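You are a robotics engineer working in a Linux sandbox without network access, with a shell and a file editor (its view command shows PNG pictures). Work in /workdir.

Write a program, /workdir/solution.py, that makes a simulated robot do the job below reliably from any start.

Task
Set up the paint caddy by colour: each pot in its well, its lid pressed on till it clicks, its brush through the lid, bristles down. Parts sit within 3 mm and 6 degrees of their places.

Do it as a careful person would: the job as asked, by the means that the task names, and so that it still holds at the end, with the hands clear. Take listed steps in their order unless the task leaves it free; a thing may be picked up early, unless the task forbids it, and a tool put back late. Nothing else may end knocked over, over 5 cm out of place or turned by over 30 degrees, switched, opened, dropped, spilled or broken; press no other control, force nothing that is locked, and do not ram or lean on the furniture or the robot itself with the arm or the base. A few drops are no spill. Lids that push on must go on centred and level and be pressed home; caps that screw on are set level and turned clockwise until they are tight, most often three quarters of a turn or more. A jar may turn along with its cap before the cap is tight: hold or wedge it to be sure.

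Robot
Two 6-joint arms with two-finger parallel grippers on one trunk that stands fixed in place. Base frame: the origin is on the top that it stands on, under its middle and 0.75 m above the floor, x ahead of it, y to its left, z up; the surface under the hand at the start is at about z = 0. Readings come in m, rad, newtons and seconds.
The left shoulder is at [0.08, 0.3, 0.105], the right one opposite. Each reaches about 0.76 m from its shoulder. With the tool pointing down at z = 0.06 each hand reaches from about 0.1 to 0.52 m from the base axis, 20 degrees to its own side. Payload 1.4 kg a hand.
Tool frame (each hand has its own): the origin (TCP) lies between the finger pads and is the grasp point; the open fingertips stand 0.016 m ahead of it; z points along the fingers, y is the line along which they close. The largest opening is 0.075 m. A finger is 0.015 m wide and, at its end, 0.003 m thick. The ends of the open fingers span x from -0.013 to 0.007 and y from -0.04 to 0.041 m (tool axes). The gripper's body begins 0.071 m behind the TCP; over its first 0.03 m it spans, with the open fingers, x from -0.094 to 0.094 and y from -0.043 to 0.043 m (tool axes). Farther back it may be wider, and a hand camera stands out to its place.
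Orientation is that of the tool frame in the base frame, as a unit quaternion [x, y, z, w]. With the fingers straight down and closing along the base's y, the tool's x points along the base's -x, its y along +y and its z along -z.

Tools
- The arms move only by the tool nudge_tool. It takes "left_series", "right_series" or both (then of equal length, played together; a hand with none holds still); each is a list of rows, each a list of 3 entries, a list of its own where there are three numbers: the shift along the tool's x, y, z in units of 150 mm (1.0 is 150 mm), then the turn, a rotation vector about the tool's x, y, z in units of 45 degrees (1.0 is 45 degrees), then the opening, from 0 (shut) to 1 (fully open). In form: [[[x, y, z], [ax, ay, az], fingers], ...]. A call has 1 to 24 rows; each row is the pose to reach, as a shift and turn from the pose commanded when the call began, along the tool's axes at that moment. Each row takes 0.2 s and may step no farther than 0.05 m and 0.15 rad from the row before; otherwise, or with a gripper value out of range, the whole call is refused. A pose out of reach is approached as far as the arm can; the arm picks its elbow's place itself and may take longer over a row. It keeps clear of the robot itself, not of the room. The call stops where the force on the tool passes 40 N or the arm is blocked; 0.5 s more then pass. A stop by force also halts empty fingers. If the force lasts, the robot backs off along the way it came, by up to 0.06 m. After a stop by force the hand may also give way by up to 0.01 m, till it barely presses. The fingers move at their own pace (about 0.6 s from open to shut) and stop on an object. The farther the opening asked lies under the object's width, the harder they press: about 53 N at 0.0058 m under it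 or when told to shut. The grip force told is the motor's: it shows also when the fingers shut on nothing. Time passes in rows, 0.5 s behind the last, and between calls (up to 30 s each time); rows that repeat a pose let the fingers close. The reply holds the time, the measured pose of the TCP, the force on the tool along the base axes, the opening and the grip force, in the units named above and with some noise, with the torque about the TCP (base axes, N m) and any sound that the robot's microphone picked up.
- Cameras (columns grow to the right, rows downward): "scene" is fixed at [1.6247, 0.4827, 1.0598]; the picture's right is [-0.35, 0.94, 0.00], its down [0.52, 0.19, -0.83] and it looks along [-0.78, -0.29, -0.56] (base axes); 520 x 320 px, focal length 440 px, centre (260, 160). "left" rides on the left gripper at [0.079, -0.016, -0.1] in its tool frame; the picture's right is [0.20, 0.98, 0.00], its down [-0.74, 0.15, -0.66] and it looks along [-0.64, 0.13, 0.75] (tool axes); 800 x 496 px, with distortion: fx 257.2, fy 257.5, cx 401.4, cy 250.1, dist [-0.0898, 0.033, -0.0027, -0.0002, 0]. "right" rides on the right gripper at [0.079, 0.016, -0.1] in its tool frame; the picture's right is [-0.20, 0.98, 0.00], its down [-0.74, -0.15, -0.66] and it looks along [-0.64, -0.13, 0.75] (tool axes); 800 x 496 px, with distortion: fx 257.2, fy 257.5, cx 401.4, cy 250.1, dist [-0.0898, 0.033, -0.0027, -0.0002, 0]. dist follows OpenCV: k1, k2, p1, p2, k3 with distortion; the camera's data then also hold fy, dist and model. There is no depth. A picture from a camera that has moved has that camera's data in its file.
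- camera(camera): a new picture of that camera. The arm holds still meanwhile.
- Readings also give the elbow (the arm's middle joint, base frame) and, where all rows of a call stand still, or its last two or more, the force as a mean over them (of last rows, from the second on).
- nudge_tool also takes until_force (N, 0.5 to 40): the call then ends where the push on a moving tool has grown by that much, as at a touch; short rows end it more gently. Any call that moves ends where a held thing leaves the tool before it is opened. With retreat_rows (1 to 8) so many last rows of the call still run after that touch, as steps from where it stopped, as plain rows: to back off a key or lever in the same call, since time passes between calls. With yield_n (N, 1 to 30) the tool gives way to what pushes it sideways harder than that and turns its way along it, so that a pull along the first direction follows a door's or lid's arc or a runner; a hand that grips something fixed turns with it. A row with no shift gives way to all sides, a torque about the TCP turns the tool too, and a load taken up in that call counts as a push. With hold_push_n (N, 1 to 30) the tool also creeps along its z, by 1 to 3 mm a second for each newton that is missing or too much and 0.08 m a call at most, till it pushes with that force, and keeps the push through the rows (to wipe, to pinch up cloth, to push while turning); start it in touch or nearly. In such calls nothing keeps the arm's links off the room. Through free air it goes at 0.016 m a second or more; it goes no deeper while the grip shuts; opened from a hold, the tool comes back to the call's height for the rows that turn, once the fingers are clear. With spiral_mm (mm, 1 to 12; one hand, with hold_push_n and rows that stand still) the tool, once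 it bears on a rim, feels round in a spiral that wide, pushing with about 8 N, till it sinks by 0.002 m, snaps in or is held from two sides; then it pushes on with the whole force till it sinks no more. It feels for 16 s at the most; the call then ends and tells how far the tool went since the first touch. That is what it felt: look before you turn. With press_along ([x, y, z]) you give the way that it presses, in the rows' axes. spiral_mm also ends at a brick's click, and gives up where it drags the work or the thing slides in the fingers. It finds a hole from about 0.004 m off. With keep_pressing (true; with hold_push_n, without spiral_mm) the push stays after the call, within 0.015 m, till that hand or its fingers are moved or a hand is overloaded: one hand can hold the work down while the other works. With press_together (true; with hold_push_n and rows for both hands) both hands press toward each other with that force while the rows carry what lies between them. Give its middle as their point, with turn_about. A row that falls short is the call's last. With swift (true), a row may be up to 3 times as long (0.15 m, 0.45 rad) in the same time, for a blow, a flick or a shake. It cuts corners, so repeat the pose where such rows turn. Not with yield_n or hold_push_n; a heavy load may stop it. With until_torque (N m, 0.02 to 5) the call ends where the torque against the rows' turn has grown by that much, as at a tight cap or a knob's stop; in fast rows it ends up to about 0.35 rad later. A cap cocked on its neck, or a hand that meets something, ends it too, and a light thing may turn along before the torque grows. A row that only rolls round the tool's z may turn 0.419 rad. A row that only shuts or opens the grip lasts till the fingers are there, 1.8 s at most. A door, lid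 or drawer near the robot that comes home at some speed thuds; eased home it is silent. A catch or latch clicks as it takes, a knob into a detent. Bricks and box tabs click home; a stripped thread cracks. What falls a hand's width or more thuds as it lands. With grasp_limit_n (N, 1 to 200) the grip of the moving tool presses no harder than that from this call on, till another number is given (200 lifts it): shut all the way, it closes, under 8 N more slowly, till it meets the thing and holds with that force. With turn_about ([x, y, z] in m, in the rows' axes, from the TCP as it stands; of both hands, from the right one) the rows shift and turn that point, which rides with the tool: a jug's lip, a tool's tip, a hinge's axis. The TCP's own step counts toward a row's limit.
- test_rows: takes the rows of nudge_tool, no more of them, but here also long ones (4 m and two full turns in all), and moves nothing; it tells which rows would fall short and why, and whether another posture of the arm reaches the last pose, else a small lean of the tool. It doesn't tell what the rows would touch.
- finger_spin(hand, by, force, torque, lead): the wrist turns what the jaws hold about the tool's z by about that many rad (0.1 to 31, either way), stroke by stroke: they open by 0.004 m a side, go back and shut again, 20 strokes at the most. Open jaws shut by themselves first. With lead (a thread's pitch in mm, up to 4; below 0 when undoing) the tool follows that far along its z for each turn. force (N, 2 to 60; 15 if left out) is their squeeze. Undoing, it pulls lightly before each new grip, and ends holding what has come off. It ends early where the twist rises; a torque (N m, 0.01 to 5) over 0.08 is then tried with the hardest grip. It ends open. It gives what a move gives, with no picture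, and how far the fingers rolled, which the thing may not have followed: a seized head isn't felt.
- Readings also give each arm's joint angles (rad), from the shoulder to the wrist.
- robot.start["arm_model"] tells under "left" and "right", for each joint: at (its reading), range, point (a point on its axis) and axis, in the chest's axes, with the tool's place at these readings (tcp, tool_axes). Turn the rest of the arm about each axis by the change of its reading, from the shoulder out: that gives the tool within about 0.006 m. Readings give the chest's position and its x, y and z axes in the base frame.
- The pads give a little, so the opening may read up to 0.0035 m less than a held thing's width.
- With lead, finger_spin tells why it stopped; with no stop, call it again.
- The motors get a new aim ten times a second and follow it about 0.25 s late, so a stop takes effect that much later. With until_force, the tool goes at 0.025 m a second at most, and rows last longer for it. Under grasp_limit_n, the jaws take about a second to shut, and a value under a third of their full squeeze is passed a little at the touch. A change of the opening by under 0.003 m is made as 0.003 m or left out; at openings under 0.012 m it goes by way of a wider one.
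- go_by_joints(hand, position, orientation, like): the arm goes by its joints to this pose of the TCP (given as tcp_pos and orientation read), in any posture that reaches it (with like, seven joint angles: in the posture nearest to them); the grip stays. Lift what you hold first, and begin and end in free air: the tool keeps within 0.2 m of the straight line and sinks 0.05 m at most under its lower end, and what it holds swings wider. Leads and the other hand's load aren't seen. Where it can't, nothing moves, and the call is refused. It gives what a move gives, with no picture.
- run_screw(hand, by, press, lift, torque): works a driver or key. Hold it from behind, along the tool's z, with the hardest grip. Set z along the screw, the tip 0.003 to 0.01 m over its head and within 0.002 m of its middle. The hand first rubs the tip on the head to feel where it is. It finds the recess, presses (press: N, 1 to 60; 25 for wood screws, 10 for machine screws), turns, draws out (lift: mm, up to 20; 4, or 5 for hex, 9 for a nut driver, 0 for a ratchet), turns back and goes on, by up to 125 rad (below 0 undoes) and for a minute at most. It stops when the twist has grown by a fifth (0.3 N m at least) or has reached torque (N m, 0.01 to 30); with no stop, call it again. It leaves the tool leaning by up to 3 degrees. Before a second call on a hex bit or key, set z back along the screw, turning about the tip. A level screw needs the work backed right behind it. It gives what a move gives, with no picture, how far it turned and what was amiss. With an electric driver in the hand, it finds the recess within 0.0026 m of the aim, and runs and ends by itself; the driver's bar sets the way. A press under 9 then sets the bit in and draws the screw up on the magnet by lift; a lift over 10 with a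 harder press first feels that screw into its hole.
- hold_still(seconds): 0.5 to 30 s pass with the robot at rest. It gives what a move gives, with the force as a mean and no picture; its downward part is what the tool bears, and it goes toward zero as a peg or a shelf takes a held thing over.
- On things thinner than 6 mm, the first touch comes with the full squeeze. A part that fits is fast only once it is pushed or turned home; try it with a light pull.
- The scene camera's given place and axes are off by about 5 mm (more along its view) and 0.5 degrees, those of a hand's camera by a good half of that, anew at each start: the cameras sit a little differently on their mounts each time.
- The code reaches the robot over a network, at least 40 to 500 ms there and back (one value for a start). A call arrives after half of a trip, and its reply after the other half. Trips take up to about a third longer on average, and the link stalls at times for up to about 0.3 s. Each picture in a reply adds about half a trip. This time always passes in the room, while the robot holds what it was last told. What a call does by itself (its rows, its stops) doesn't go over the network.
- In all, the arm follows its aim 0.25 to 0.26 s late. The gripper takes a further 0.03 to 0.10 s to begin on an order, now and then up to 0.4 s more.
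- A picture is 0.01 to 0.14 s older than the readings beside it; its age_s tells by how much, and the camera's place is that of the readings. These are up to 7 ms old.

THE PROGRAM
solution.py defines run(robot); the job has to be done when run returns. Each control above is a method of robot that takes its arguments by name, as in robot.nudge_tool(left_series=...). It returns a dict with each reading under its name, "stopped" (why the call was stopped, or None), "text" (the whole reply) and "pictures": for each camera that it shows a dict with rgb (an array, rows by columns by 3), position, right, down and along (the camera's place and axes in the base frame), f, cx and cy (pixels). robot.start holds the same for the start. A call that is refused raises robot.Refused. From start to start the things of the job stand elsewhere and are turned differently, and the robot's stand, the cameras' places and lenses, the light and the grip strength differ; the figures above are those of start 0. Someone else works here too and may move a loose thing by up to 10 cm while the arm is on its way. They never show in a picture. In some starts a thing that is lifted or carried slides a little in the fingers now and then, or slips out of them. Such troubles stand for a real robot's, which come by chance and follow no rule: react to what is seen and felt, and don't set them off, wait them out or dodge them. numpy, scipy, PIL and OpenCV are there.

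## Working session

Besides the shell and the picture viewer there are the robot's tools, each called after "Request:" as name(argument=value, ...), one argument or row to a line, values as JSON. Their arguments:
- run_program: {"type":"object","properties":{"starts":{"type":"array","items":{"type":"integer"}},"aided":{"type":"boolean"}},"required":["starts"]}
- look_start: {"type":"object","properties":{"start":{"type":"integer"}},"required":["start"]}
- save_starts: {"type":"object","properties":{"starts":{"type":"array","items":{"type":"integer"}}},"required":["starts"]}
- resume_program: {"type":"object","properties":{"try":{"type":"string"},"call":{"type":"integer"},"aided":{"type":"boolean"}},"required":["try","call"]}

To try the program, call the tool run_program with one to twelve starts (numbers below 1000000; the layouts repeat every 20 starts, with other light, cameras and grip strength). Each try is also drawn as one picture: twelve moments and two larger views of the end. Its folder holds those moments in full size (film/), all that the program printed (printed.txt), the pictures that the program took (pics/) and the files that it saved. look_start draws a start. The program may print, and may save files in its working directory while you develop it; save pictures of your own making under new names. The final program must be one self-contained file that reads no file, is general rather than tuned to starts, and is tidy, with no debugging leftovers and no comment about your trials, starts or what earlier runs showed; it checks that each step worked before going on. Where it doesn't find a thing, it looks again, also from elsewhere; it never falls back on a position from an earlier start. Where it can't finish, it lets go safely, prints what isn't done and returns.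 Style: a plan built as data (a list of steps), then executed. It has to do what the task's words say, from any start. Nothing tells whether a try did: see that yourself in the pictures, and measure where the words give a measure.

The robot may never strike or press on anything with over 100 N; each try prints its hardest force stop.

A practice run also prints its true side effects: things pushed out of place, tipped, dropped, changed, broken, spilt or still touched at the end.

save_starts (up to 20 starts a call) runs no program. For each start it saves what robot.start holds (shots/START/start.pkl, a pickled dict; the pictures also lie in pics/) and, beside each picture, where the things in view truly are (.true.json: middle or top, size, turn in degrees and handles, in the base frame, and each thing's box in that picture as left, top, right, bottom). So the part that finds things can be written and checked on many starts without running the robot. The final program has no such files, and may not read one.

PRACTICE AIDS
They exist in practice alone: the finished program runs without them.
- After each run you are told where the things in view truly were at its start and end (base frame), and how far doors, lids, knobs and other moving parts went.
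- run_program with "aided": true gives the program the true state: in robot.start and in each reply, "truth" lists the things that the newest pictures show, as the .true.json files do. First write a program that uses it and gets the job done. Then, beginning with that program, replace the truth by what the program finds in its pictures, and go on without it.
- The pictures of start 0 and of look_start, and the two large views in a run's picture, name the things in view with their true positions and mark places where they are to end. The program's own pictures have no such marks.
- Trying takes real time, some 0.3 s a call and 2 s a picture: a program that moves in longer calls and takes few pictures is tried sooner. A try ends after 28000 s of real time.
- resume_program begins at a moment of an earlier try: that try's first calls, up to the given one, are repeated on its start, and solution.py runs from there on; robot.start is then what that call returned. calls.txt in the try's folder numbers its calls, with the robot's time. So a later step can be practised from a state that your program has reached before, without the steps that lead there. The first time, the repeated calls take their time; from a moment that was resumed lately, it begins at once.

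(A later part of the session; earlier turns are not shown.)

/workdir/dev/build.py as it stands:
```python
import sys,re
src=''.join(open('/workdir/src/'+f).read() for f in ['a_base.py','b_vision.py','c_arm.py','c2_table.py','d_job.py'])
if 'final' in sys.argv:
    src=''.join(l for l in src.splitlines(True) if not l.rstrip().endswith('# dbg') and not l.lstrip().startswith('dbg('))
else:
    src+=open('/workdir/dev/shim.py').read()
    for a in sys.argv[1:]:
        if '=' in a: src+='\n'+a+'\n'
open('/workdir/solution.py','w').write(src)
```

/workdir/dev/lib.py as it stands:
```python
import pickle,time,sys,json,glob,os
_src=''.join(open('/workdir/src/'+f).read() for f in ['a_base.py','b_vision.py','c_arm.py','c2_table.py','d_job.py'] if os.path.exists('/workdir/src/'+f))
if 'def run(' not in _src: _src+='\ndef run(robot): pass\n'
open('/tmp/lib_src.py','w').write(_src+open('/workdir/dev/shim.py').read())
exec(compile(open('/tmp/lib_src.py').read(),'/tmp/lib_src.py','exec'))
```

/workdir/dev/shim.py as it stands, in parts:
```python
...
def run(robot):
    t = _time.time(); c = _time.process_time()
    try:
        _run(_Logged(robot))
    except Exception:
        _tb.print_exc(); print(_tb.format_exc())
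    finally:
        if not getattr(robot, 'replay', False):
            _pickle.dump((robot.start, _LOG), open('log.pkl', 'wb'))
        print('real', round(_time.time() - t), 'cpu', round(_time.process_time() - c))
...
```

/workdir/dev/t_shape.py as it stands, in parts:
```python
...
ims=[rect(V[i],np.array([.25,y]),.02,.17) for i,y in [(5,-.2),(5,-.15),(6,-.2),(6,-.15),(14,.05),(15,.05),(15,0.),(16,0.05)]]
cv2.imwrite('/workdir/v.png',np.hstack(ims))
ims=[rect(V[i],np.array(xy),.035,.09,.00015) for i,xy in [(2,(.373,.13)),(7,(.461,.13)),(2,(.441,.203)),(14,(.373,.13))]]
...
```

```bash
cd /workdir; python3 dev/build.py "ONLY=('green','orange')"; (export OMP_NUM_THREADS=1 OPENBLAS_NUM_THREADS=1; python3 dev/t_plan.py 1 2 3 4 5 6 8 9 > /tmp/a.txt & sleep 1; python3 dev/t_plan.py 10 11 12 13 14 15 16 17 19 > /tmp/b.txt; wait); cat /tmp/a.txt /tmp/b.txt | grep -E "==|FAIL|relay|cost [1-9][2-9]\.|cost [2-9][0-9]\.|inf"
```

```text
== start 1 [390. -50.]
[0 p0 0s] choose yellow pot [460. 225.   9.] ax[0. 0.] left cost 13.0 tilt 40.0 yaw 22.0  [ 434. -138.   15.]
== start 2 [390.  25.]
== start 3 [ 390. -101.]
== start 4 [390.  25.]
== start 5 [ 390.  -175.5]
[0 p0 0s] choose yellow pot [460. 115.   9.] ax[0. 0.] right cost 13.6 tilt 40.0 yaw 75.0  [ 434.  -263.5   15. ]
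== start 6 [390. -50.]
[0 p0 0s] choose yellow pot [361. 212.   9.] ax[0. 0.] left cost 12.5 tilt 40.0 yaw -15.0  [ 434. -138.   15.]
== start 8 [390. -50.]
[0 p0 0s] choose yellow pot [461. 130.   9.] ax[0. 0.] right cost 12.6 tilt 40.0 yaw 53.0  [ 434. -138.   15.]
== start 9 [390. -75.]
[0 p0 0s] choose yellow pot [463. 312.   9.] ax[0. 0.] left cost 13.9 tilt 45.0 yaw 0.0  [ 434. -163.   15.]
== start 10 [390.  25.]
== start 11 [390. -75.]
[0 p0 0s] choose yellow pot [461. 130.   9.] ax[0. 0.] right cost 14.2 tilt 40.0 yaw 53.0  [ 434. -163.   15.]
== start 12 [390. -25.]
[0 p0 0s] choose yellow pot [461. 265.   9.] ax[0. 0.] left cost 12.0 tilt 35.0 yaw -22.0  [ 434. -113.   15.]
== start 13 [ 390.  -125.5]
[0 p0 0s] choose orange pot [487.  98.   9.] ax[0. 0.] left cost 12.2 tilt 40.0 yaw -30.0  [ 434.  -125.5   15. ]
[0 p0 0s] choose purple pot [446. 255.   9.] ax[0. 0.] left cost 13.9 tilt 45.0 yaw -7.0  [ 346.  -213.5   15. ]
== start 14 [390. -75.]
[0 p0 0s] choose yellow pot [461. 130.   9.] ax[0. 0.] right cost 12.5 tilt 40.0 yaw 45.0  [ 434. -163.   15.]
== start 15 [390. -75.]
== start 16 [390. -75.]
[0 p0 0s] choose yellow pot [227. 269.   9.] ax[0. 0.] right cost 13.0 tilt 40.0 yaw 75.0  [ 434. -163.   15.]
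== start 17 [390. -75.]
== start 19 [390. -75.]
```

Request:
run_program(
  starts=[7],
)

```text
start 7: the program ran to its end; ended at 385 s after 167 calls; force stops 0; side effects: caddy brush green is still touched; picture: runs/005_start7/film.png
truly, at the start (base frame, m): non-spill pot middle [0.424, 0.314, 0.037], turned -75.0 degrees; stubby brush middle [0.25, -0.15, 0.084], turned 0.0 degrees; non-spill pot middle [0.267, 0.183, 0.037], turned 23.0 degrees; stubby brush middle [0.25, 0.0, 0.084], turned 0.0 degrees; non-spill pot middle [0.441, 0.203, 0.037], turned 14.0 degrees; stubby brush middle [0.25, -0.1, 0.084], turned 0.0 degrees; non-spill pot middle [0.373, 0.13, 0.037], turned 0.0 degrees; stubby brush middle [0.25, -0.2, 0.084], turned 0.0 degrees; non-spill pot middle [0.461, 0.13, 0.037], turned 0.0 degrees; stubby brush middle [0.25, 0.05, 0.084], turned 0.0 degrees; non-spill pot middle [0.301, 0.289, 0.037], turned -70.0 degrees; stubby brush middle [0.25, -0.05, 0.084], turned 0.0 degrees; funnel lid middle [0.373, -0.28, 0.017], turned 0.0 degrees; funnel lid middle [0.461, -0.365, 0.017], turned 0.0 degrees; funnel lid middle [0.183, -0.32, 0.017], turned -161.0 degrees; funnel lid middle [0.461, -0.28, 0.017], turned 0.0 degrees
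truly, at the end (base frame, m): non-spill pot middle [0.424, 0.314, 0.037], turned -75.0 degrees; stubby brush middle [0.25, -0.15, 0.084], turned 0.0 degrees; non-spill pot middle [0.366, -0.234, 0.034], turned 89.0 degrees; stubby brush middle [0.438, -0.072, 0.092], turned -43.0 degrees; non-spill pot middle [0.441, 0.203, 0.037], turned 14.0 degrees; stubby brush middle [0.25, -0.1, 0.084], turned 0.0 degrees; non-spill pot middle [0.346, 0.014, 0.045], turned -22.0 degrees; stubby brush middle [0.344, 0.011, 0.181], turned -1.0 degrees; non-spill pot middle [0.461, 0.13, 0.037], turned 0.0 degrees; stubby brush middle [0.25, 0.05, 0.084], turned 0.0 degrees; non-spill pot middle [0.301, 0.289, 0.037], turned -70.0 degrees; stubby brush middle [0.25, -0.05, 0.084], turned 0.0 degrees; funnel lid middle [0.374, -0.286, 0.017], turned 0.0 degrees; funnel lid middle [0.466, -0.054, 0.045], turned 45.0 degrees; funnel lid middle [0.183, -0.32, 0.017], turned -161.0 degrees; funnel lid middle [0.347, 0.017, 0.075], turned 74.0 degrees
aw 45.0  [343.2  20.6  18. ]
[156 p44 357s] go left 2 [[240.0, -151.0, 212.0], [303.0, 415.0, 208.0]]
[158 p44 366s] go right 2 [[300.0, -412.0, 207.0], [251.0, -200.0, 214.0]]
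[160 p45 371s] sight right <236 s0.97 c0.64> off [-0.8  0.   0.6 -1.6  1.3  2.3]
[160 p45 371s] MOVED purple brush [247.9 -46.5  84.5] -> [251.7 -39.2   8.8] ax[-0.  0.]
[160 p45 371s] pick green brush [ 252.4 -195.6    8.6] ax[ 0. -0.] change [ 1.  -0.1 -0.  -1.7  0.5  0.2] hand off [-11.6  13.7 -18.    3.6  -2.7  73.6]
[162 p46 374s] sight right <192 s0.96 c0.52> off [ 1.2  1.1  1.2 -0.7  0.6  1.7]
[162 p46 374s] pick green brush [ 252.9 -195.2    8.4] ax[ 0. -0.] change [ 0.9 -0.2 -0.  -1.2  1.   0.1] hand off [-2.5 -1.1 -0.5 -1.1 -2.1 42.1]
[163 p46 378s] at grip [ 4.5 -4.2 13.2  0.1  1.5 -0.8]
[164 p46 379s] gap 9.4
[165 p46 381s] gap 9.4
[165 p46 381s] go right 2 [[249.0, -197.0, 212.0], [340.0, 18.0, 235.0]]
[166 p46 384s] gap 9.4
[167 p47 384s] load green brush <37 s0.69 c0.39> slip [ 2.3 -1.7 -1.4  0.3 -0.7  1.2]
[167 p47 384s] load green brush <68 s0.80 c0.62> slip [  27.5 -203.6  -11.8   -6.    -0.6  -11.9]
[167 p47 384s] sight right <148 s1.00 c0.39> off [-2.2 -0.3 -2.1 -0.6 -0.6  0.2]
[167 p47 384s] MOVED blue brush [250.5  64.3  84. ] -> [246.4  54.8   8.7] ax[ 0. -0.]
[167 p47 384s] TROUBLE green brush it can't be put there as it is held
Traceback (most recent call last):
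  File "solution.py", line 1228, in run
    _run(_Logged(robot))
    ~~~~^^^^^^^^^^^^^^^^
  File "solution.py", line 1196, in run
    job.set_up(kind, colour)
    ~~~~~~~~~~^^^^^^^^^^^^^^
  File "solution.py", line 1168, in set_up
    self.put(arm, foot)
    ~~~~~~~~^^^^^^^^^^^
  File "solution.py", line 1139, in put
    self.line_up(arm, foot)
    ~~~~~~~~~~~~^^^^^^^^^^^
  File "solution.py", line 1115, in line_up
    raise Trouble("it can't be put there as it is held")
<run_path>.Trouble: it can't be put there as it is held
Traceback (most recent call last):
  File "solution.py", line 1228, in run
    _run(_Logged(robot))
    ~~~~^^^^^^^^^^^^^^^^
  File "solution.py", line 1196, in run
    job.set_up(kind, colour)
    ~~~~~~~~~~^^^^^^^^^^^^^^
  File "solution.py", line 1168, in set_up
    self.put(arm, foot)
    ~~~~~~~~^^^^^^^^^^^
  File "solution.py", line 1139, in put
    self.line_up(arm, foot)
    ~~~~~~~~~~~~^^^^^^^^^^^
  File "solution.py", line 1115, in line_up
    raise Trouble("it can't be put there as it is held")
<run_path>.Trouble: it can't be put there as it is held

real 793 cpu 109
```

```bash
cd /workdir; cut -c1-230 runs/005_start7/printed.txt | grep -v "^\[.*search" | head -230
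```

```text
[2 p0 4s] go left 2 [[399.0, 295.0, 209.0], [316.0, 436.0, 210.0]]
[5 p1 10s] go left 2 [[321.0, 436.0, 209.0], [299.0, 283.0, 210.0]]
[7 p2 14s] go left 2 [[304.0, 283.0, 208.0], [254.0, 159.0, 210.0]]
[10 p3 21s] go left 2 [[257.0, 161.0, 208.0], [254.0, 159.0, 210.0]]
[12 p4 27s] mount [ 74.9 -15.3 -93.4]
[12 p4 27s] spot ['red', 'orange', 'yellow', 'green', 'blue', 'purple'] [395.6 -83.8  46.8] ax[-2.   0.7] <294 s0.78 c0.98>
[12 p4 27s] sight left <294 s0.78 c0.98> off [ 0.  0. -0. -0.  0.  0.]
[12 p4 27s] go left 2 [[250.0, 162.0, 207.0], [305.0, 414.0, 210.0]]
[13 p4 33s] go right 2 [[390.0, -222.0, 209.0], [254.0, -159.0, 210.0]]
[16 p5 37s] go right 2 [[259.0, -156.0, 210.0], [254.0, -159.0, 210.0]]
[18 p6 42s] go right 2 [[257.0, -158.0, 209.0], [299.0, -283.0, 210.0]]
[21 p7 50s] go right 2 [[300.0, -281.0, 209.0], [316.0, -436.0, 210.0]]
[23 p8 53s] mount [  83.    17.4 -102. ]
[23 p8 53s] spot ['red', 'orange', 'yellow', 'green', 'blue', 'purple'] [393.6 -75.   30.2] ax[-0.2  1.7] <384 s1.00 c1.00>
[23 p8 53s] sight right <384 s1.00 c1.00> off [-0.   0.1  0.  -0.  -0.   0. ]
[23 p8 53s] go right 2 [[312.0, -432.0, 214.0], [206.0, 62.0, 210.0]]
[26 p9 63s] sight right <317 s0.95 c0.87> off [-12.6   4.9   4.5   8.3  -5.7   5.5]
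[26 p9 63s] go right 2 [[202.0, 67.0, 207.0], [449.0, -273.0, 210.0]]
[28 p10 69s] sight right <359 s1.00 c0.93> off [-3.2 -0.9 -1.3 -2.5 -2.9 -1.6]
[28 p10 69s] go right 2 [[449.0, -269.0, 208.0], [305.0, -414.0, 210.0]]
[29 p10 74s] go left 2 [[297.0, 419.0, 209.0], [206.0, -62.0, 210.0]]
[32 p11 81s] sight left <341 s0.96 c0.93> off [-17.9  -1.3   5.5  -0.   -4.2   5.1]
[32 p11 81s] go left 2 [[206.0, -59.0, 207.0], [426.0, 167.0, 210.0]]
[34 p12 86s] sight left <339 s0.91 c0.97> off [ 8.5  4.8  4.3 -0.5  5.  -8.4]
[34 p12 86s] sight left <0 s0.00 c0.00> off [0. 0. 0. 0. 0. 0.]
[34 p12 86s] sight left <0 s0.00 c0.00> off [0. 0. 0. 0. 0. 0.]
[34 p12 86s] sight left <306 s0.99 c0.80> off [ 4.8 15.3  0.3 -3.3  1.4 -5.1]
[34 p12 86s] sight right <360 s0.99 c0.95> off [-4.8  5.7  0.6 -1.6 -0.3 -0.7]
[34 p12 86s] sight right <78 s1.00 c0.20> off [-2.8  0.7 -5.2 -0.3 -1.5 -0.5]
[34 p12 86s] sight right <0 s0.00 c0.00> off [0. 0. 0. 0. 0. 0.]
[34 p12 86s] caddy [389.1 -66.5  37. ] ax[0. 0.] ['red', 'orange', 'yellow', 'green', 'blue', 'purple'] [array([-19.2, -13.9,  11.7,  26.7, -11.3,  11.1,  24.6,  40.5,   7.4,  -3.3,  -1.9,  -1.2,   1.8,   1. ,  -1.9,   0.7,   1.1,
[34 p12 86s] choose orange pot [259.8 189.3   9.2] ax[ 0. -0.] right cost 9.9 tilt 30.0 yaw 68.0  [433.1 -65.5  15. ]
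[34 p12 86s] go left 2 [[421.0, 167.0, 216.0], [305.0, 414.0, 210.0]]
[35 p12 121s] go right 2 [[305.0, -407.0, 210.0], [258.0, 185.0, 130.0]]
[38 p13 130s] sight right <16 s1.00 c0.04> off [ 0.7  0.9  3.1 -0.4  1.7  0.8]
[38 p13 130s] pick orange pot [259.2 190.7  11.1] ax[ 0. -0.] change [ 0.   0.6  0.  -0.6  1.4  2. ] hand off [-1.5  6.5  2.5  0.4 -4.6 77.1]
[40 p14 133s] sight right <0 s0.00 c0.00> off [0. 0. 0. 0. 0. 0.]
[40 p14 133s] MOVED purple pot [292.5 301.9  37. ] -> [295.3 310.4  10.4] ax[ 0. -0.]
[40 p14 133s] pick orange pot [259.4 191.4  11. ] ax[ 0. -0.] change [-0.1  0.6  0.  -0.4  2.1  1.8] hand off [-5.1  1.7  0.8  1.1  1.3 26.4]
[41 p14 136s] at grip [-7.8  2.2  0.6  0.1  0.2 -1.4]
[42 p14 138s] gap 47.800000000000004
[43 p14 140s] gap 47.800000000000004
[43 p14 140s] go right 2 [[258.0, 188.0, 142.0], [429.0, -68.0, 149.0]]
[44 p14 144s] gap 47.800000000000004
[45 p15 144s] load orange pot <63 s1.00 c0.68> slip [-1.3 -3.   0.7 -2.5 -0.5 -2. ]
[45 p15 144s] sight right <233 s1.00 c0.61> off [ 0.1  0.6 -4.3  0.9  0.3  0.6]
[45 p15 144s] hover [-0.2  1.6 87. ] ax[0.8 0.2]
[46 p15 147s] low [-2.3 -0.7 34.5] ax[0.2 0.1]
[47 p16 147s] load orange pot <31 s0.97 c0.35> slip [-1.8  2.2  1.   0.2  0.  -0.2]
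[47 p16 147s] sight right <261 s1.00 c0.68> off [-0.3 -0.2 -2.7  0.3  0.6  0. ]
[47 p16 147s] low [-2.6 -1.4 34.7] ax[0.4 0. ]
[48 p16 149s] miss [ 0.9 -0.4]
[49 p16 151s] steer [-0.7 -1.   0.1] ax[-0.2 -0.1] [1.1 1.1 2.1]
[49 p16 151s] gap 47.800000000000004
[49 p16 151s] miss [-0.7 -1. ]
[50 p16 152s] steer [-0.3  0.2  1.2] ax[-0.4 -0.2] [ 0.7 -0.6 -0.6]
[50 p16 152s] gap 47.800000000000004
[50 p16 152s] miss [-0.3  0.2]
[51 p16 154s] steer [ 2.3  1.6 16.1] ax[-1.2 -0.9] [-2.  -0.7  9.8]
[51 p16 154s] gap 47.800000000000004
[54 p17 158s] sight right <250 s1.00 c0.65> off [ 1.3 -0.4  3.  -1.   1.8  0. ]
[54 p17 158s] placed orange pot [2.2 1.1 0.5] ax[-0.6 -0.9] <39 s0.89 c0.48>
[54 p17 158s] choose green pot [368.  141.    7.7] ax[0. 0.] left cost 7.8 tilt 15.0 yaw -30.0  [343.2  20.6  15. ]
[54 p17 158s] go right 3 [[429.0, -67.0, 91.0], [442.0, -224.0, 162.0], [305.0, -413.0, 210.0]]
[55 p17 167s] go left 2 [[305.0, 411.0, 211.0], [366.0, 142.0, 129.0]]
[57 p18 171s] sight left <304 s0.97 c0.82> off [ 2.4  2.9 -2.9 -3.1 -0.9 -1.7]
[57 p18 171s] pick green pot [367.8 138.5   9. ] ax[-0. -0.] change [ 0.2 -0.2 -0.  -0.3 -2.5  1.4] hand off [-4.5  9.7 10.1 -1.3  6.6 75.1]
[59 p19 174s] sight left <282 s0.94 c0.78> off [ 0.5  0.5 -0.4 -1.8 -1.5 -0.1]
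[59 p19 174s] pick green pot [367.8 138.4   8.9] ax[-0. -0.] change [ 0.3 -0.2 -0.  -0.2 -2.6  1.3] hand off [-13.2 -18.2  -6.9   4.4  -2.4  38.9]
[60 p19 177s] at grip [ 3.1 -1.6 -1.2  1.7 -0.7  0.1]
[61 p19 179s] gap 48.800000000000004
[62 p19 181s] gap 48.800000000000004
[62 p19 181s] go left 2 [[362.0, 138.0, 116.0], [343.0, 21.0, 152.0]]
[63 p19 183s] gap 48.800000000000004
[64 p20 183s] load green pot <52 s0.98 c0.58> slip [-0.1  6.4  0.1 -1.   0.2 -0.9]
[64 p20 183s] sight left <194 s1.00 c0.51> off [-7.3  4.5 -1.2 -1.4 -0.7  2.6]
[64 p20 183s] MOVED yellow brush [248.9 -94.2  84.2] -> [252.2 -73.1   8.3] ax[ -1.2 -10.2]
[64 p20 183s] hover [ 2.1  2.6 89.8] ax[-0.3 -0.7]
[65 p20 187s] low [ 1.9 -0.4 31.8] ax[ 0.5 -0.8]
[66 p21 187s] load green pot <38 s0.97 c0.42> slip [-2.7  3.   0.8 -1.8  0.5  1.7]
[66 p21 187s] sight left <163 s0.98 c0.43> off [-7.4  2.  -0.1 -0.4 -1.   2.7]
[66 p21 187s] low [ 3.1 -1.1 29.6] ax[ 0.6 -1.1]
[67 p21 189s] miss [-0.6  1.4]
[68 p21 190s] steer [-0.8  1.2 -1.8] ax[ 0.3 -0.6] [ 1.5 -0.9  0.3]
[68 p21 190s] gap 48.800000000000004
[68 p21 190s] miss [-0.8  1.2]
[69 p21 192s] steer [-0.5  0.9 -0.3] ax[ 0.1 -0.5] [-0.7 -0.1 -1.7]
[69 p21 192s] gap 48.800000000000004
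[69 p21 192s] miss [-0.5  0.9]
[70 p21 193s] steer [-0.5  0.8  0.9] ax[ 0.1 -0.5] [-0.1  0.7 -1.9]
[70 p21 193s] gap 48.800000000000004
[70 p21 193s] miss [-0.5  0.8]
[71 p21 194s] steer [-0.9  0.2  1.8] ax[ 0.1 -0.5] [ 0.   0.7 -0.7]
[71 p21 194s] gap 48.800000000000004
[72 p21 196s] steer [ 1.5 -4.4 14.9] ax[-0.6  0.4] [ 0.4 -0.5  6.1]
[72 p21 196s] gap 48.800000000000004
[75 p22 199s] sight left <231 s0.94 c0.64> off [-7.2  2.5  0.9  0.2 -0.2  1.9]
[75 p22 199s] doubt green brush <36 s0.67 c0.73>
[75 p22 199s] MOVED green brush [ 251.6 -196.3   83.7] -> [ 240.  -499.2   -4.1] ax[-1.8  0.5]
[75 p22 199s] placed green pot [ 4.1 -6.5 -3.6] ax[-1.4  3.7] <42 s0.89 c0.51>
[75 p22 199s] choose orange lid [ 466.1 -356.3    8.3] ax[ 0. -0.] right cost 7.7 tilt 20.0 yaw -22.0  [433.1 -65.5  62. ]
[75 p22 199s] go left 2 [[342.0, 21.0, 104.0], [305.0, 415.0, 209.0]]
[76 p22 207s] go right 2 [[309.0, -413.0, 210.0], [463.0, -355.0, 104.0]]
[78 p23 211s] sight right <0 s0.00 c0.00> off [0. 0. 0. 0. 0. 0.]
[78 p23 211s] pick orange lid [ 466.  -352.4    8. ] ax[ 0. -0.] change [-0.1  0.1  0.  -0.1  4.  -0.2] hand off [ 7.9  9.3  3.8 -4.9 -2.5 75.5]
[80 p24 213s] sight right <0 s0.00 c0.00> off [0. 0. 0. 0. 0. 0.]
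[80 p24 213s] pick orange lid [ 466.5 -352.     7.9] ax[0. 0.] change [-0.1  0.1  0.   0.5  4.3 -0.4] hand off [ -0.1 -19.9  -0.1   4.6  -2.7  24.3]
[81 p24 216s] at grip [-0.8 -1.5 -1.3 -0.   1.4  0.2]
[82 p24 218s] gap 55.4
[83 p24 220s] gap 55.4
[83 p24 220s] go right 2 [[462.0, -349.0, 87.0], [430.0, -67.0, 131.0]]
[84 p24 224s] gap 55.4
[85 p25 224s] load orange lid <46 s0.98 c0.67> slip [  5.3 -10.7  -1.8  -1.3  -0.5  -1.2]
[85 p25 224s] sight right <209 s1.00 c0.54> off [-0.3  3.2  6.  -1.8  1.3  0.2]
[85 p25 224s] hover [ 4.4 -3.2 52.2] ax[-1.1  0.2]
[86 p25 226s] low [ 1.5 -1.8 26.1] ax[-0.5  0.4]
[87 p26 226s] load orange lid <36 s1.00 c0.51> slip [ 0.6  3.7 -0.2  0.1  0.1  0.1]
[87 p26 226s] sight right <231 s1.00 c0.60> off [ 0.3  3.2  6.2 -1.8  1.5  0.3]
[87 p26 226s] low [ 1.6 -2.3 25.9] ax[-0.3  0.5]
[88 p26 229s] miss [ 2.3 -0.7]
[89 p26 230s] steer [2.9 0.3 9.7] ax[-2.6 -1.1] [ 1.7  0.  10.7]
[89 p26 230s] gap 55.4
[89 p26 230s] miss [2.9 0.3]
[90 p26 231s] steer [7.1 4.4 9.1] ax[-4.5 -2.5] [ 0.1 -1.1 12.2]
[90 p26 231s] gap 55.4
[90 p26 231s] miss [7.1 4.4]
[91 p26 232s] steer [6.9 4.2 9.7] ax[-6.4 -3.5] [ 0.3 -1.  14.4]
[91 p26 232s] gap 55.4
[91 p26 232s] miss [6.9 4.2]
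[92 p26 234s] steer [ 7.3  4.  10.3] ax[-8.2 -4.5] [-1.1 -2.8 15.4]
[92 p26 234s] gap 55.4
[93 p26 236s] steer [37.3 19.8 23.2] ax[-16.4  -8.3] [ 1.9 -0.8 15.2]
[93 p26 236s] gap 54.6
[94 p26 239s] pressed [ 33.3  22.2 -31.5] ax[-17.  -10.5] [-1.2 -3.5 21.1]
[95 p27 239s] load orange lid <30 s0.88 c0.49> slip [ -2.2 362.    1.9  -4.7  -0.4  -3. ]
[95 p27 239s] sight right <107 s0.68 c0.41> off [-12.4  29.9   4.7  -4.8  -0.5  -4.7]
[95 p27 239s] MOVED blue pot [456.5 143.1  35.6] -> [447.8 139.1   0.1] ax[1.  0.3]
[96 p27 241s] eased [ 31.6  23.3 -24.8] ax[ 1.2 -0.5] [-0.9 -0.6 13.1]
[99 p28 244s] sight right <229 s1.00 c0.60> off [ 0.2  5.7  3.7 -2.8  1.5 -0.8]
[99 p28 244s] MOVED blue pot [448.3 139.2  28.1] -> [456.4 142.    8.8] ax[ 0. -0.]
[99 p28 244s] placed orange lid [-1.5 -2.7 -5.1] ax[-2.  -2.4] <9 s0.21 c0.60>
[99 p28 244s] choose green lid [ 464.2 -269.6    8.5] ax[ 0. -0.] right cost 7.8 tilt 20.0 yaw 0.0  [343.2  20.6  62. ]
[99 p28 244s] go right 3 [[430.0, -68.0, 55.0], [463.0, -173.0, 113.0], [461.0, -270.0, 104.0]]
[102 p29 251s] sight right <63 s1.00 c0.16> off [-4.9  1.  -1.8 -1.8 -0.7 -0.6]
[102 p29 251s] pick green lid [ 465.1 -269.7    9. ] ax[0. 0.] change [-0.  -0.2 -0.   0.9 -0.1  0.5] hand off [ -8.  -13.8  -3.9  -0.6   1.4  77.3]
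[104 p30 254s] sight right <56 s1.00 c0.15> off [ 0.1  2.4 -1.  -0.9 -0.2 -0. ]
[104 p30 254s] pick green lid [ 465.3 -269.8    8.6] ax[0. 0.] change [-0.1 -0.2  0.   1.  -0.2  0.1] hand off [ 2.6  2.9 -3.1  1.7  0.7 25.8]
[105 p30 258s] at grip [ 0.3  2.7 -1.5 -0.   0.6 -1.9]
[106 p30 259s] gap 55.9
[107 p30 261s] gap 55.9
[107 p30 261s] go right 3 [[458.0, -271.0, 86.0], [430.0, -110.0, 126.0], [342.0, 17.0, 129.0]]
[108 p30 267s] gap 55.9
[109 p31 267s] load green lid <45 s0.98 c0.66> slip [ 3.6  3.6 -1.3 -0.3 -0.5  0.5]
[109 p31 267s] sight right <175 s1.00 c0.46> off [ 7.2  2.9  4.2 -0.6  0.5  0.1]
[109 p31 267s] hover [ 5.2 -1.8 48.9] ax[-0.8  0.5]
[110 p31 270s] low [-1.9  0.7 20.9] ax[0.6 0.4]
[111 p32 270s] load green lid <46 s0.94 c0.70> slip [ -0.9 -15.5   0.3  -0.   -0.    0.4]
[111 p32 270s] sight right <180 s1.00 c0.47> off [ 9.3  2.6  2.5 -0.1  0.6  0.4]
[111 p32 270s] low [-2.2  0.8 20. ] ax[ 0.4 -0.3]
[112 p32 272s] miss [-2.   1.1]
[113 p32 273s] steer [-0.4  0.6  0.9] ax[ 0.1 -0.3] [0.4 0.3 0.9]
[113 p32 273s] gap 55.9
[113 p32 273s] miss [-0.4  0.6]
[114 p32 275s] REPLY nudge_tool stopped in row 3 (right hand): the force on the tool changed by as much as was asked; the commanded pose now lies on the row's line, as far along as the tool got ["stopped in row 3 (right hand): the
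[114 p32 275s] steer [-1.8 -1.7 26.3] ax[ 0.  -0.2] [-2.5 -1.6 -1. ]
[114 p32 275s] gap 55.9
[115 p32 278s] pressed [4.5 4.5 3.7] ax[-2.9 -3.3] [-3.7 -2.6 19.1]
[116 p33 278s] load green lid <30 s0.75 c0.57> slip [  4.3 250.6  -2.8  -0.2  -0.2   0.2]
[116 p33 278s] sight right <169 s1.00 c0.44> off [ 2.8  4.9 -3.1  0.5 -0.9 -1.5]
[117 p33 280s] eased [3.  3.5 6.4] ax[ 0.3 10.5] [-5.2 -3.6  9.3]
[120 p34 283s] sight right <160 s1.00 c0.42> off [ 5.   2.  -4.   0.9 -1.2  0.2]
[120 p34 283s] placed green lid [1.3 1.6 4.2] ax[ 1.3 13.7] <49 s0.98 c0.71>
[120 p34 283s] choose orange brush [247.    6.3   9. ] ax[-0. -0.] right cost 5.2 tilt 35.0 yaw 68.0  [433.1 -65.5  18. ]
[120 p34 283s] go right 3 [[347.0, 22.0, 116.0], [296.0, 7.0, 202.0], [245.0, 1.0, 214.0]]
[123 p35 289s] sight right <154 s0.99 c0.41> off [ 5.   1.6 -0.8 -0.3  1.5 -0.1]
[123 p35 289s] pick orange brush [247.9   4.9   8.6] ax[ 0. -0.] change [-0.2  0.8  0.   1.  -1.4 -0.4] hand off [-23.5   3.7 -10.5   1.1  -2.1  71.2]
[125 p36 292s] sight right <121 s0.98 c0.32> off [ 5.3  5.2 -0.4 -0.4  1.3 -0.2]
[125 p36 292s] doubt yellow brush <0 s0.00 c0.59>
[125 p36 292s] MOVED yellow brush [250.9 -82.9  84.2] -> [276.  -87.1   8.9] ax[-9.1 -3.2]
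[125 p36 292s] MOVED blue brush [247.2  56.5  83. ] -> [250.5  64.3   9. ] ax[ 0. -0.]
[125 p36 292s] pick orange brush [248.9   6.4   8.1] ax[ 0. -0.] change [-0.3  0.6  0.   2.   0.1 -0.9] hand off [-2.8 -2.3 -2.5 -1.8 -1.6 42.4]
[126 p36 296s] at grip [ 8.6 -3.1  4.  -2.1  2.5  1.8]
[127 p36 297s] at grip [ 5.6 -0.   5.1 -1.8  0.7 -0.7]
[128 p36 298s] gap 9.2
[129 p36 300s] gap 9.2
[129 p36 300s] go right 2 [[246.0, -1.0, 215.0], [428.0, -68.0, 234.0]]
[130 p36 304s] gap 9.2
[131 p37 304s] load orange brush <53 s0.90 c0.43> slip [-2.  19.7  1.5  0.8 -0.6 -1.4]
[131 p37 304s] sight right <66 s1.00 c0.17> off [-5.7 -0.7 -8.6  0.4 -1.5  0. ]
[131 p37 304s] hover [-6.1  2.4 90.7] ax[ 0.9 -0.2]
[132 p37 306s] low [-1.5 -0.6 65.9] ax[1.4 0.9]
[133 p38 306s] load orange brush <52 s0.96 c0.39> slip [  4.3 -38.1  -3.   -0.2  -0.1   0.1]
[133 p38 306s] sight right <92 s1.00 c0.24> off [-2.4  6.7 -6.3  0.4 -1.1  0.4]
[133 p38 306s] low [ 3.   1.  65.7] ax[-0.7  0.1]
[134 p38 308s] miss [ 2.5 -0.4]
[135 p38 309s] steer [ 1.9 -0.3 -0.9] ax[-0.5  0.1] [ 0.8  0.4 -0.6]
[135 p38 309s] gap 9.2
[135 p38 309s] miss [ 1.9 -0.3]
[136 p38 310s] steer [1.8 0.6 2.4] ax[-0.8 -0.1] [1.9 0.7 0.5]
[136 p38 310s] gap 9.2
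[136 p38 310s] miss [1.8 0.6]
[137 p38 312s] steer [-2.6 -1.3  2.4] ax[-0.6  0. ] [1.5 1.1 2.1]
[137 p38 312s] gap 9.2
[137 p38 312s] miss [-2.6 -1.3]
[138 p38 313s] steer [-2.7 -1.   1.9] ax[-0.5  0.1] [0.8 0.9 1.5]
[138 p38 313s] gap 9.2
[139 p38 317s] steer [ 9.   5.8 12.8] ax[-2.6 -1.3] [1.2 1.  6.2]
[139 p38 317s] gap 9.4
[142 p39 320s] sight right <113 s1.00 c0.29> off [-2.9  6.5 -3.9  0.1 -0.5 -0.1]
[142 p39 320s] placed orange brush [ 7.5  4.1 -2.8] ax[ 0.3 -0.2] <64 s1.00 c0.88>
[142 p39 320s] choose green brush [ 240.  -499.2   -4.1] ax[-1.8  0.5] right cost 5.1 tilt 30.0 yaw -53.0  [343.2  20.6  18. ]
[142 p39 320s] go right 3 [[428.0, -69.0, 194.0], [457.0, -127.0, 254.0], [232.0, -495.0, 201.0]]
[145 p40 330s] sight right <0 s0.00 c0.00> off [0. 0. 0. 0. 0. 0.]
[145 p40 330s] doubt green brush <0 s0.00 c1.00>
[145 p40 330s] TROUBLE green brush it isn't where it was
[146 p40 333s] find green brush
[146 p40 333s] go right 2 [[233.0, -494.0, 229.0], [295.0, -350.0, 210.0]]
[148 p41 336s] sight right <0 s0.00 c0.00> off [0. 0. 0. 0. 0. 0.]
[148 p41 336s] find green brush
[148 p41 336s] go right 2 [[294.0, -350.0, 209.0], [161.0, -397.0, 210.0]]
[150 p42 340s] sight right <0 s0.00 c0.00> off [0. 0. 0. 0. 0. 0.]
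[150 p42 340s] find green brush
[150 p42 340s] go right 2 [[159.0, -397.0, 213.0], [155.0, -464.0, 210.0]]
[152 p43 344s] sight right <53 s0.96 c0.14> off [-7.2  6.7 -4.5  0.   1.3 -6. ]
[152 p43 344s] find green brush
[152 p43 344s] go right 2 [[153.0, -466.0, 210.0], [304.0, -414.0, 209.0]]
[153 p43 348s] go left 2 [[309.0, 416.0, 208.0], [244.0, -154.0, 210.0]]
[156 p44 357s] sight left <168 s1.00 c0.44> off [-11.8   5.2   3.4  -0.3  -0.6   0.9]
[156 p44 357s] MOVED red brush [ 251.7 -134.8   83.9] -> [ 254.4 -147.5    8.7] ax[0.1 0. ]
[156 p44 357s] MOVED yellow brush [264.1 -91.2  82.8] -> [251.4 -94.4   8.8] ax[0. 0.]
```

View /workdir/runs/005_start7/film.png

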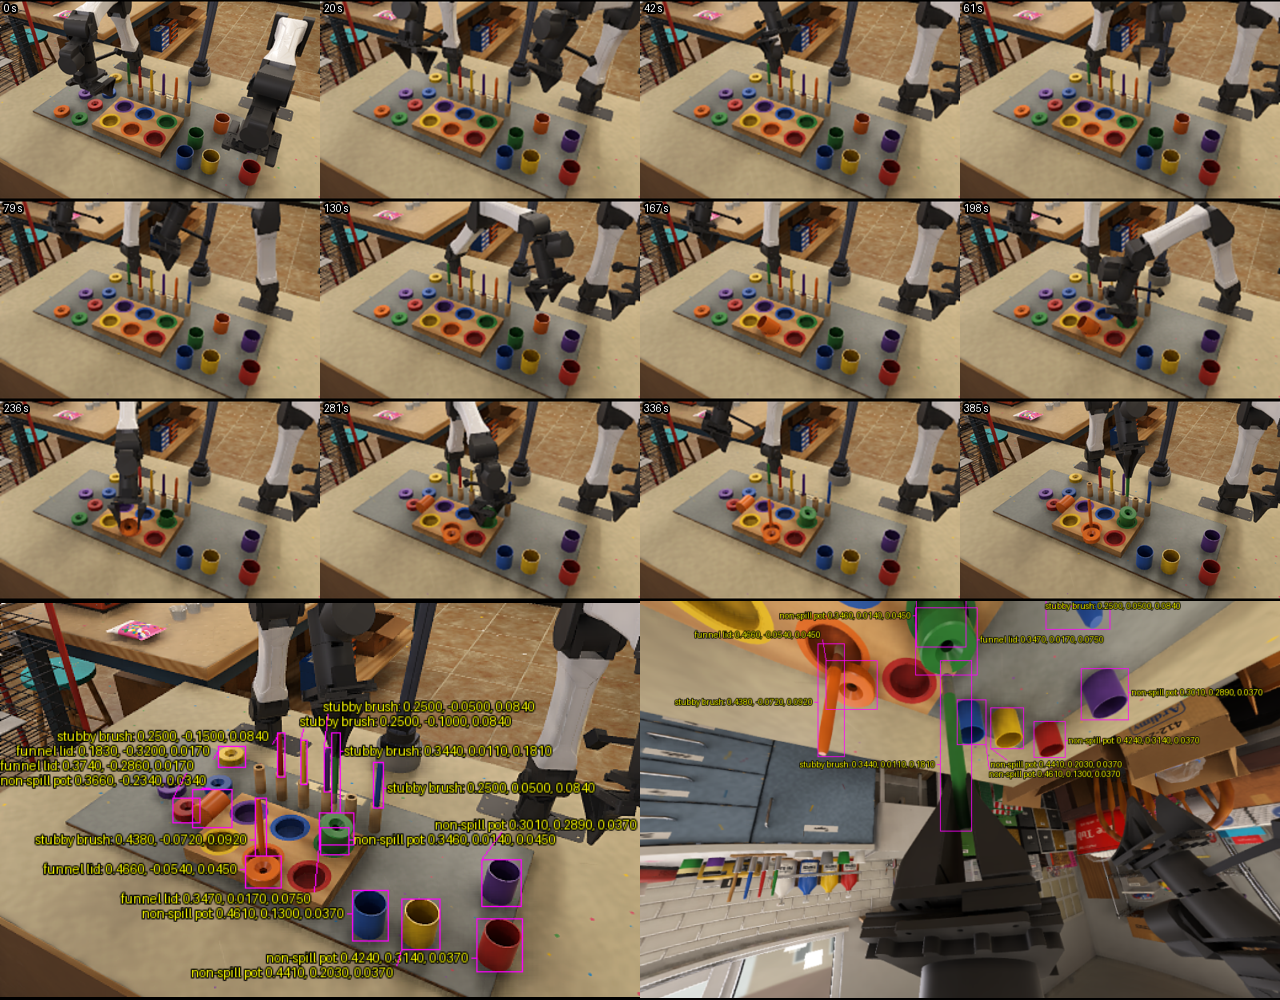

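```bash
cd /workdir; ls runs/005_start7/pics | head -20; cat > dev/replay.py <<'E'
"""replay.py RUN [own] [prof]: feed a run's replies to its own solution.py (own) or the current one; overlays go to /tmp/ov"""
import sys,pickle,glob,os,numpy as np,cv2,shutil
run=glob.glob(f'/workdir/runs/{int(sys.argv[1]):03d}_*')[0]
start,log=pickle.load(open(run+'/log.pkl','rb'))
pics=sorted((f for f in glob.glob(run+'/pics/*.png') if not os.path.basename(f).startswith('000')),key=lambda f:int(os.path.basename(f).split('_')[0]))
class End(BaseException): pass
class Robot:
    replay=True
    class Refused(Exception): pass
    def __init__(s): s.start=start; s.i=0; s.p=0
    def __getattr__(s,name):
        def call(**kw):
            if s.i>=len(log): raise End('log ends')
            n,k,r=log[s.i]; s.i+=1
            if n!=name: raise End(f'diverged at {s.i}: {name} for {n}')
            if n=='camera':
                r=dict(r); r['pictures']={c:dict(p,rgb=cv2.imread(pics[s.p])[...,::-1]) for c,p in r['pictures'].items()}; s.p+=1
            return r
        return call
path=run+'/solution.py' if 'own' in sys.argv else '/workdir/solution.py'
G={}; exec(compile(open(path).read(),path,'exec'),G)
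if 'prof' not in sys.argv:
    shutil.rmtree('/tmp/ov',ignore_errors=True); os.makedirs('/tmp/ov'); G['KEEP_DIR']='/tmp/ov'
def go():
    try: G['run'](Robot())
    except End as e: print(e)
if 'prof' in sys.argv:
    import cProfile,pstats; cProfile.run('go()','/tmp/prof'); pstats.Stats('/tmp/prof').sort_stats('cumtime').print_stats(45)
else: go()
E
python3 dev/replay.py 5 own > /tmp/r.txt 2>&1; tail -3 /tmp/r.txt; python3 dev/replay.py 5 own prof 2>&1 | tail -56 | cut -c1-150; python3 -c "import threadpoolctl" ; python3 -c "import numpy; print(numpy.__version__); numpy.show_config()" | grep -iE "name|version" | head
```

```text
000_left.json
000_left.png
000_right.json
000_right.png
000_scene.json
000_scene.png
006_left.json
006_left.png
009_left.json
009_left.png
013_left.json
013_left.png
016_left.json
016_left.png
021_right.json
021_right.png
024_right.json
024_right.png
028_right.json
028_right.png
    start,log=pickle.load(open(run+'/log.pkl','rb'))
                          ~~~~^^^^^^^^^^^^^^^^^^^^^
FileNotFoundError: [Errno 2] No such file or directory: '/workdir/runs/005_start7/log.pkl'
Traceback (most recent call last):
  File "/workdir/dev/replay.py", line 4, in <module>
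    start,log=pickle.load(open(run+'/log.pkl','rb'))
                          ~~~~^^^^^^^^^^^^^^^^^^^^^
FileNotFoundError: [Errno 2] No such file or directory: '/workdir/runs/005_start7/log.pkl'
      "name": "gcc",
      "version": "14.2.1",
      "name": "cython",
      "version": "3.2.1",
      "name": "gcc",
      "version": "14.2.1",
      "name": "scipy-openblas",
      "version": "0.3.30",
      "name": "scipy-openblas",
      "version": "0.3.30",Traceback (most recent call last):
  File "<string>", line 1, in <module>
    import threadpoolctl
ModuleNotFoundError: No module named 'threadpoolctl'
numpy/__config__.py:155: UserWarning: Install `pyyaml` for better output
  warnings.warn("Install `pyyaml` for better output", stacklevel=1)
```

```bash
cd /workdir; ls -la runs/005_start7 runs/004_start7; tail -5 runs/005_start7/printed.txt; cat runs/005_start7/pics/006_left.json; head -20 runs/005_start7/calls.txt; grep -n "REPLY" runs/005_start7/printed.txt | cut -c1-700
```

```text
runs/004_start7:
total 19976
drwxr-xr-x 4 agent agent     4096 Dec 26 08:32 .
drwxr-xr-x 6 agent agent     4096 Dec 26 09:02 ..
-rw-r--r-- 1 agent agent     1280 Jan  1  1970 calls.txt
drwxr-xr-x 2 agent agent     4096 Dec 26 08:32 film
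-rw-r--r-- 1 agent agent  1788518 Jan  1  1970 film.png
-rw-r--r-- 1 agent agent 18625169 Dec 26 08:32 log.pkl
drwxr-xr-x 2 agent agent     4096 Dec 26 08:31 pics
-rw-r--r-- 1 agent agent     8162 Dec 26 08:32 printed.txt
-rw-r--r-- 1 agent agent     4247 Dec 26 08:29 solution.py

runs/005_start7:
total 1960
drwxr-xr-x 4 agent agent    4096 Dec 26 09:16 .
drwxr-xr-x 6 agent agent    4096 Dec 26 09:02 ..
-rw-r--r-- 1 agent agent    3516 Jan  1  1970 calls.txt
drwxr-xr-x 2 agent agent    4096 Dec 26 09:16 film
-rw-r--r-- 1 agent agent 1890585 Jan  1  1970 film.png
drwxr-xr-x 2 agent agent    4096 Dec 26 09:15 pics
-rw-r--r-- 1 agent agent   21923 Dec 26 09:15 printed.txt
-rw-r--r-- 1 agent agent   63661 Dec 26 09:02 solution.py
  File "solution.py", line 1115, in line_up
    raise Trouble("it can't be put there as it is held")
<run_path>.Trouble: it can't be put there as it is held

real 793 cpu 109
{"position": [0.2908, 0.3269, 0.2678], "right": [-0.973, 0.2128, -0.0891], "down": [0.0131, 0.4364, 0.8996], "along": [0.2303, 0.8742, -0.4274], "f": 257.2, "cx": 401.4, "cy": 250.1, "fy": 257.5, "dist": [-0.0898, 0.033, -0.0027, -0.0002, 0], "model": "radial", "age_s": 0.042}1 2.3 s nudge_tool
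2 4.4 s nudge_tool
3 6.0 s go_by_joints
4 10.5 s nudge_tool
5 10.8 s camera
6 13.9 s nudge_tool
7 14.1 s camera
8 19.9 s nudge_tool
9 21.4 s nudge_tool
10 21.7 s camera
11 26.8 s nudge_tool
12 27.0 s camera
13 33.2 s nudge_tool
14 34.2 s go_by_joints
15 36.9 s nudge_tool
16 37.1 s camera
17 42.3 s nudge_tool
18 42.5 s camera
19 48.3 s nudge_tool
20 49.8 s nudge_tool
185:[114 p32 275s] REPLY nudge_tool stopped in row 3 (right hand): the force on the tool changed by as much as was asked; the commanded pose now lies on the row's line, as far along as the tool got ["stopped in row 3 (right hand): the force on the tool changed by as much as was asked; the commanded pose now lies on the row's line, as far along as the tool got"]
```

```bash
cd /workdir; sed -i "s/if not getattr(robot, 'replay', False):/if getattr(robot, 'replay', False) is not True:/" dev/shim.py; cat > dev/show.py <<'E'
"""show.py RUN|ov n n n ...: montage of numbered pictures -> v.png"""
import sys,glob,os,cv2,numpy as np
ns=[int(a) for a in sys.argv[2:] if a.isdigit()]
if sys.argv[1]=='ov': ims=[cv2.imread(f'/tmp/ov/p{n:03d}.png')[:,300:1300] for n in ns]
else:
    run=glob.glob(f'/workdir/runs/{int(sys.argv[1]):03d}_*')[0]
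    pics=sorted((f for f in glob.glob(run+'/pics/*.png') if not os.path.basename(f).startswith('000')),key=lambda f:int(os.path.basename(f).split('_')[0]))
    ims=[cv2.imread(pics[n-1])[:340] for n in ns]
    if 'zoom' in sys.argv: ims=[cv2.resize(i[:310,200:600],None,fx=2,fy=2,interpolation=cv2.INTER_CUBIC) for i in ims]
for n,i in zip(ns,ims): cv2.putText(i,str(n),(5,i.shape[0]-8),0,.8,(255,255,255),2)
if len(ims)%2 and len(ims)>1: ims.append(0*ims[0])
cv2.imwrite('/workdir/v.png',np.vstack([np.hstack(ims[i:i+2]) for i in range(0,len(ims),2)]))
E
python3 dev/show.py 5 15 16 17 32 34 47 zoom
```

```text
(no output)
```

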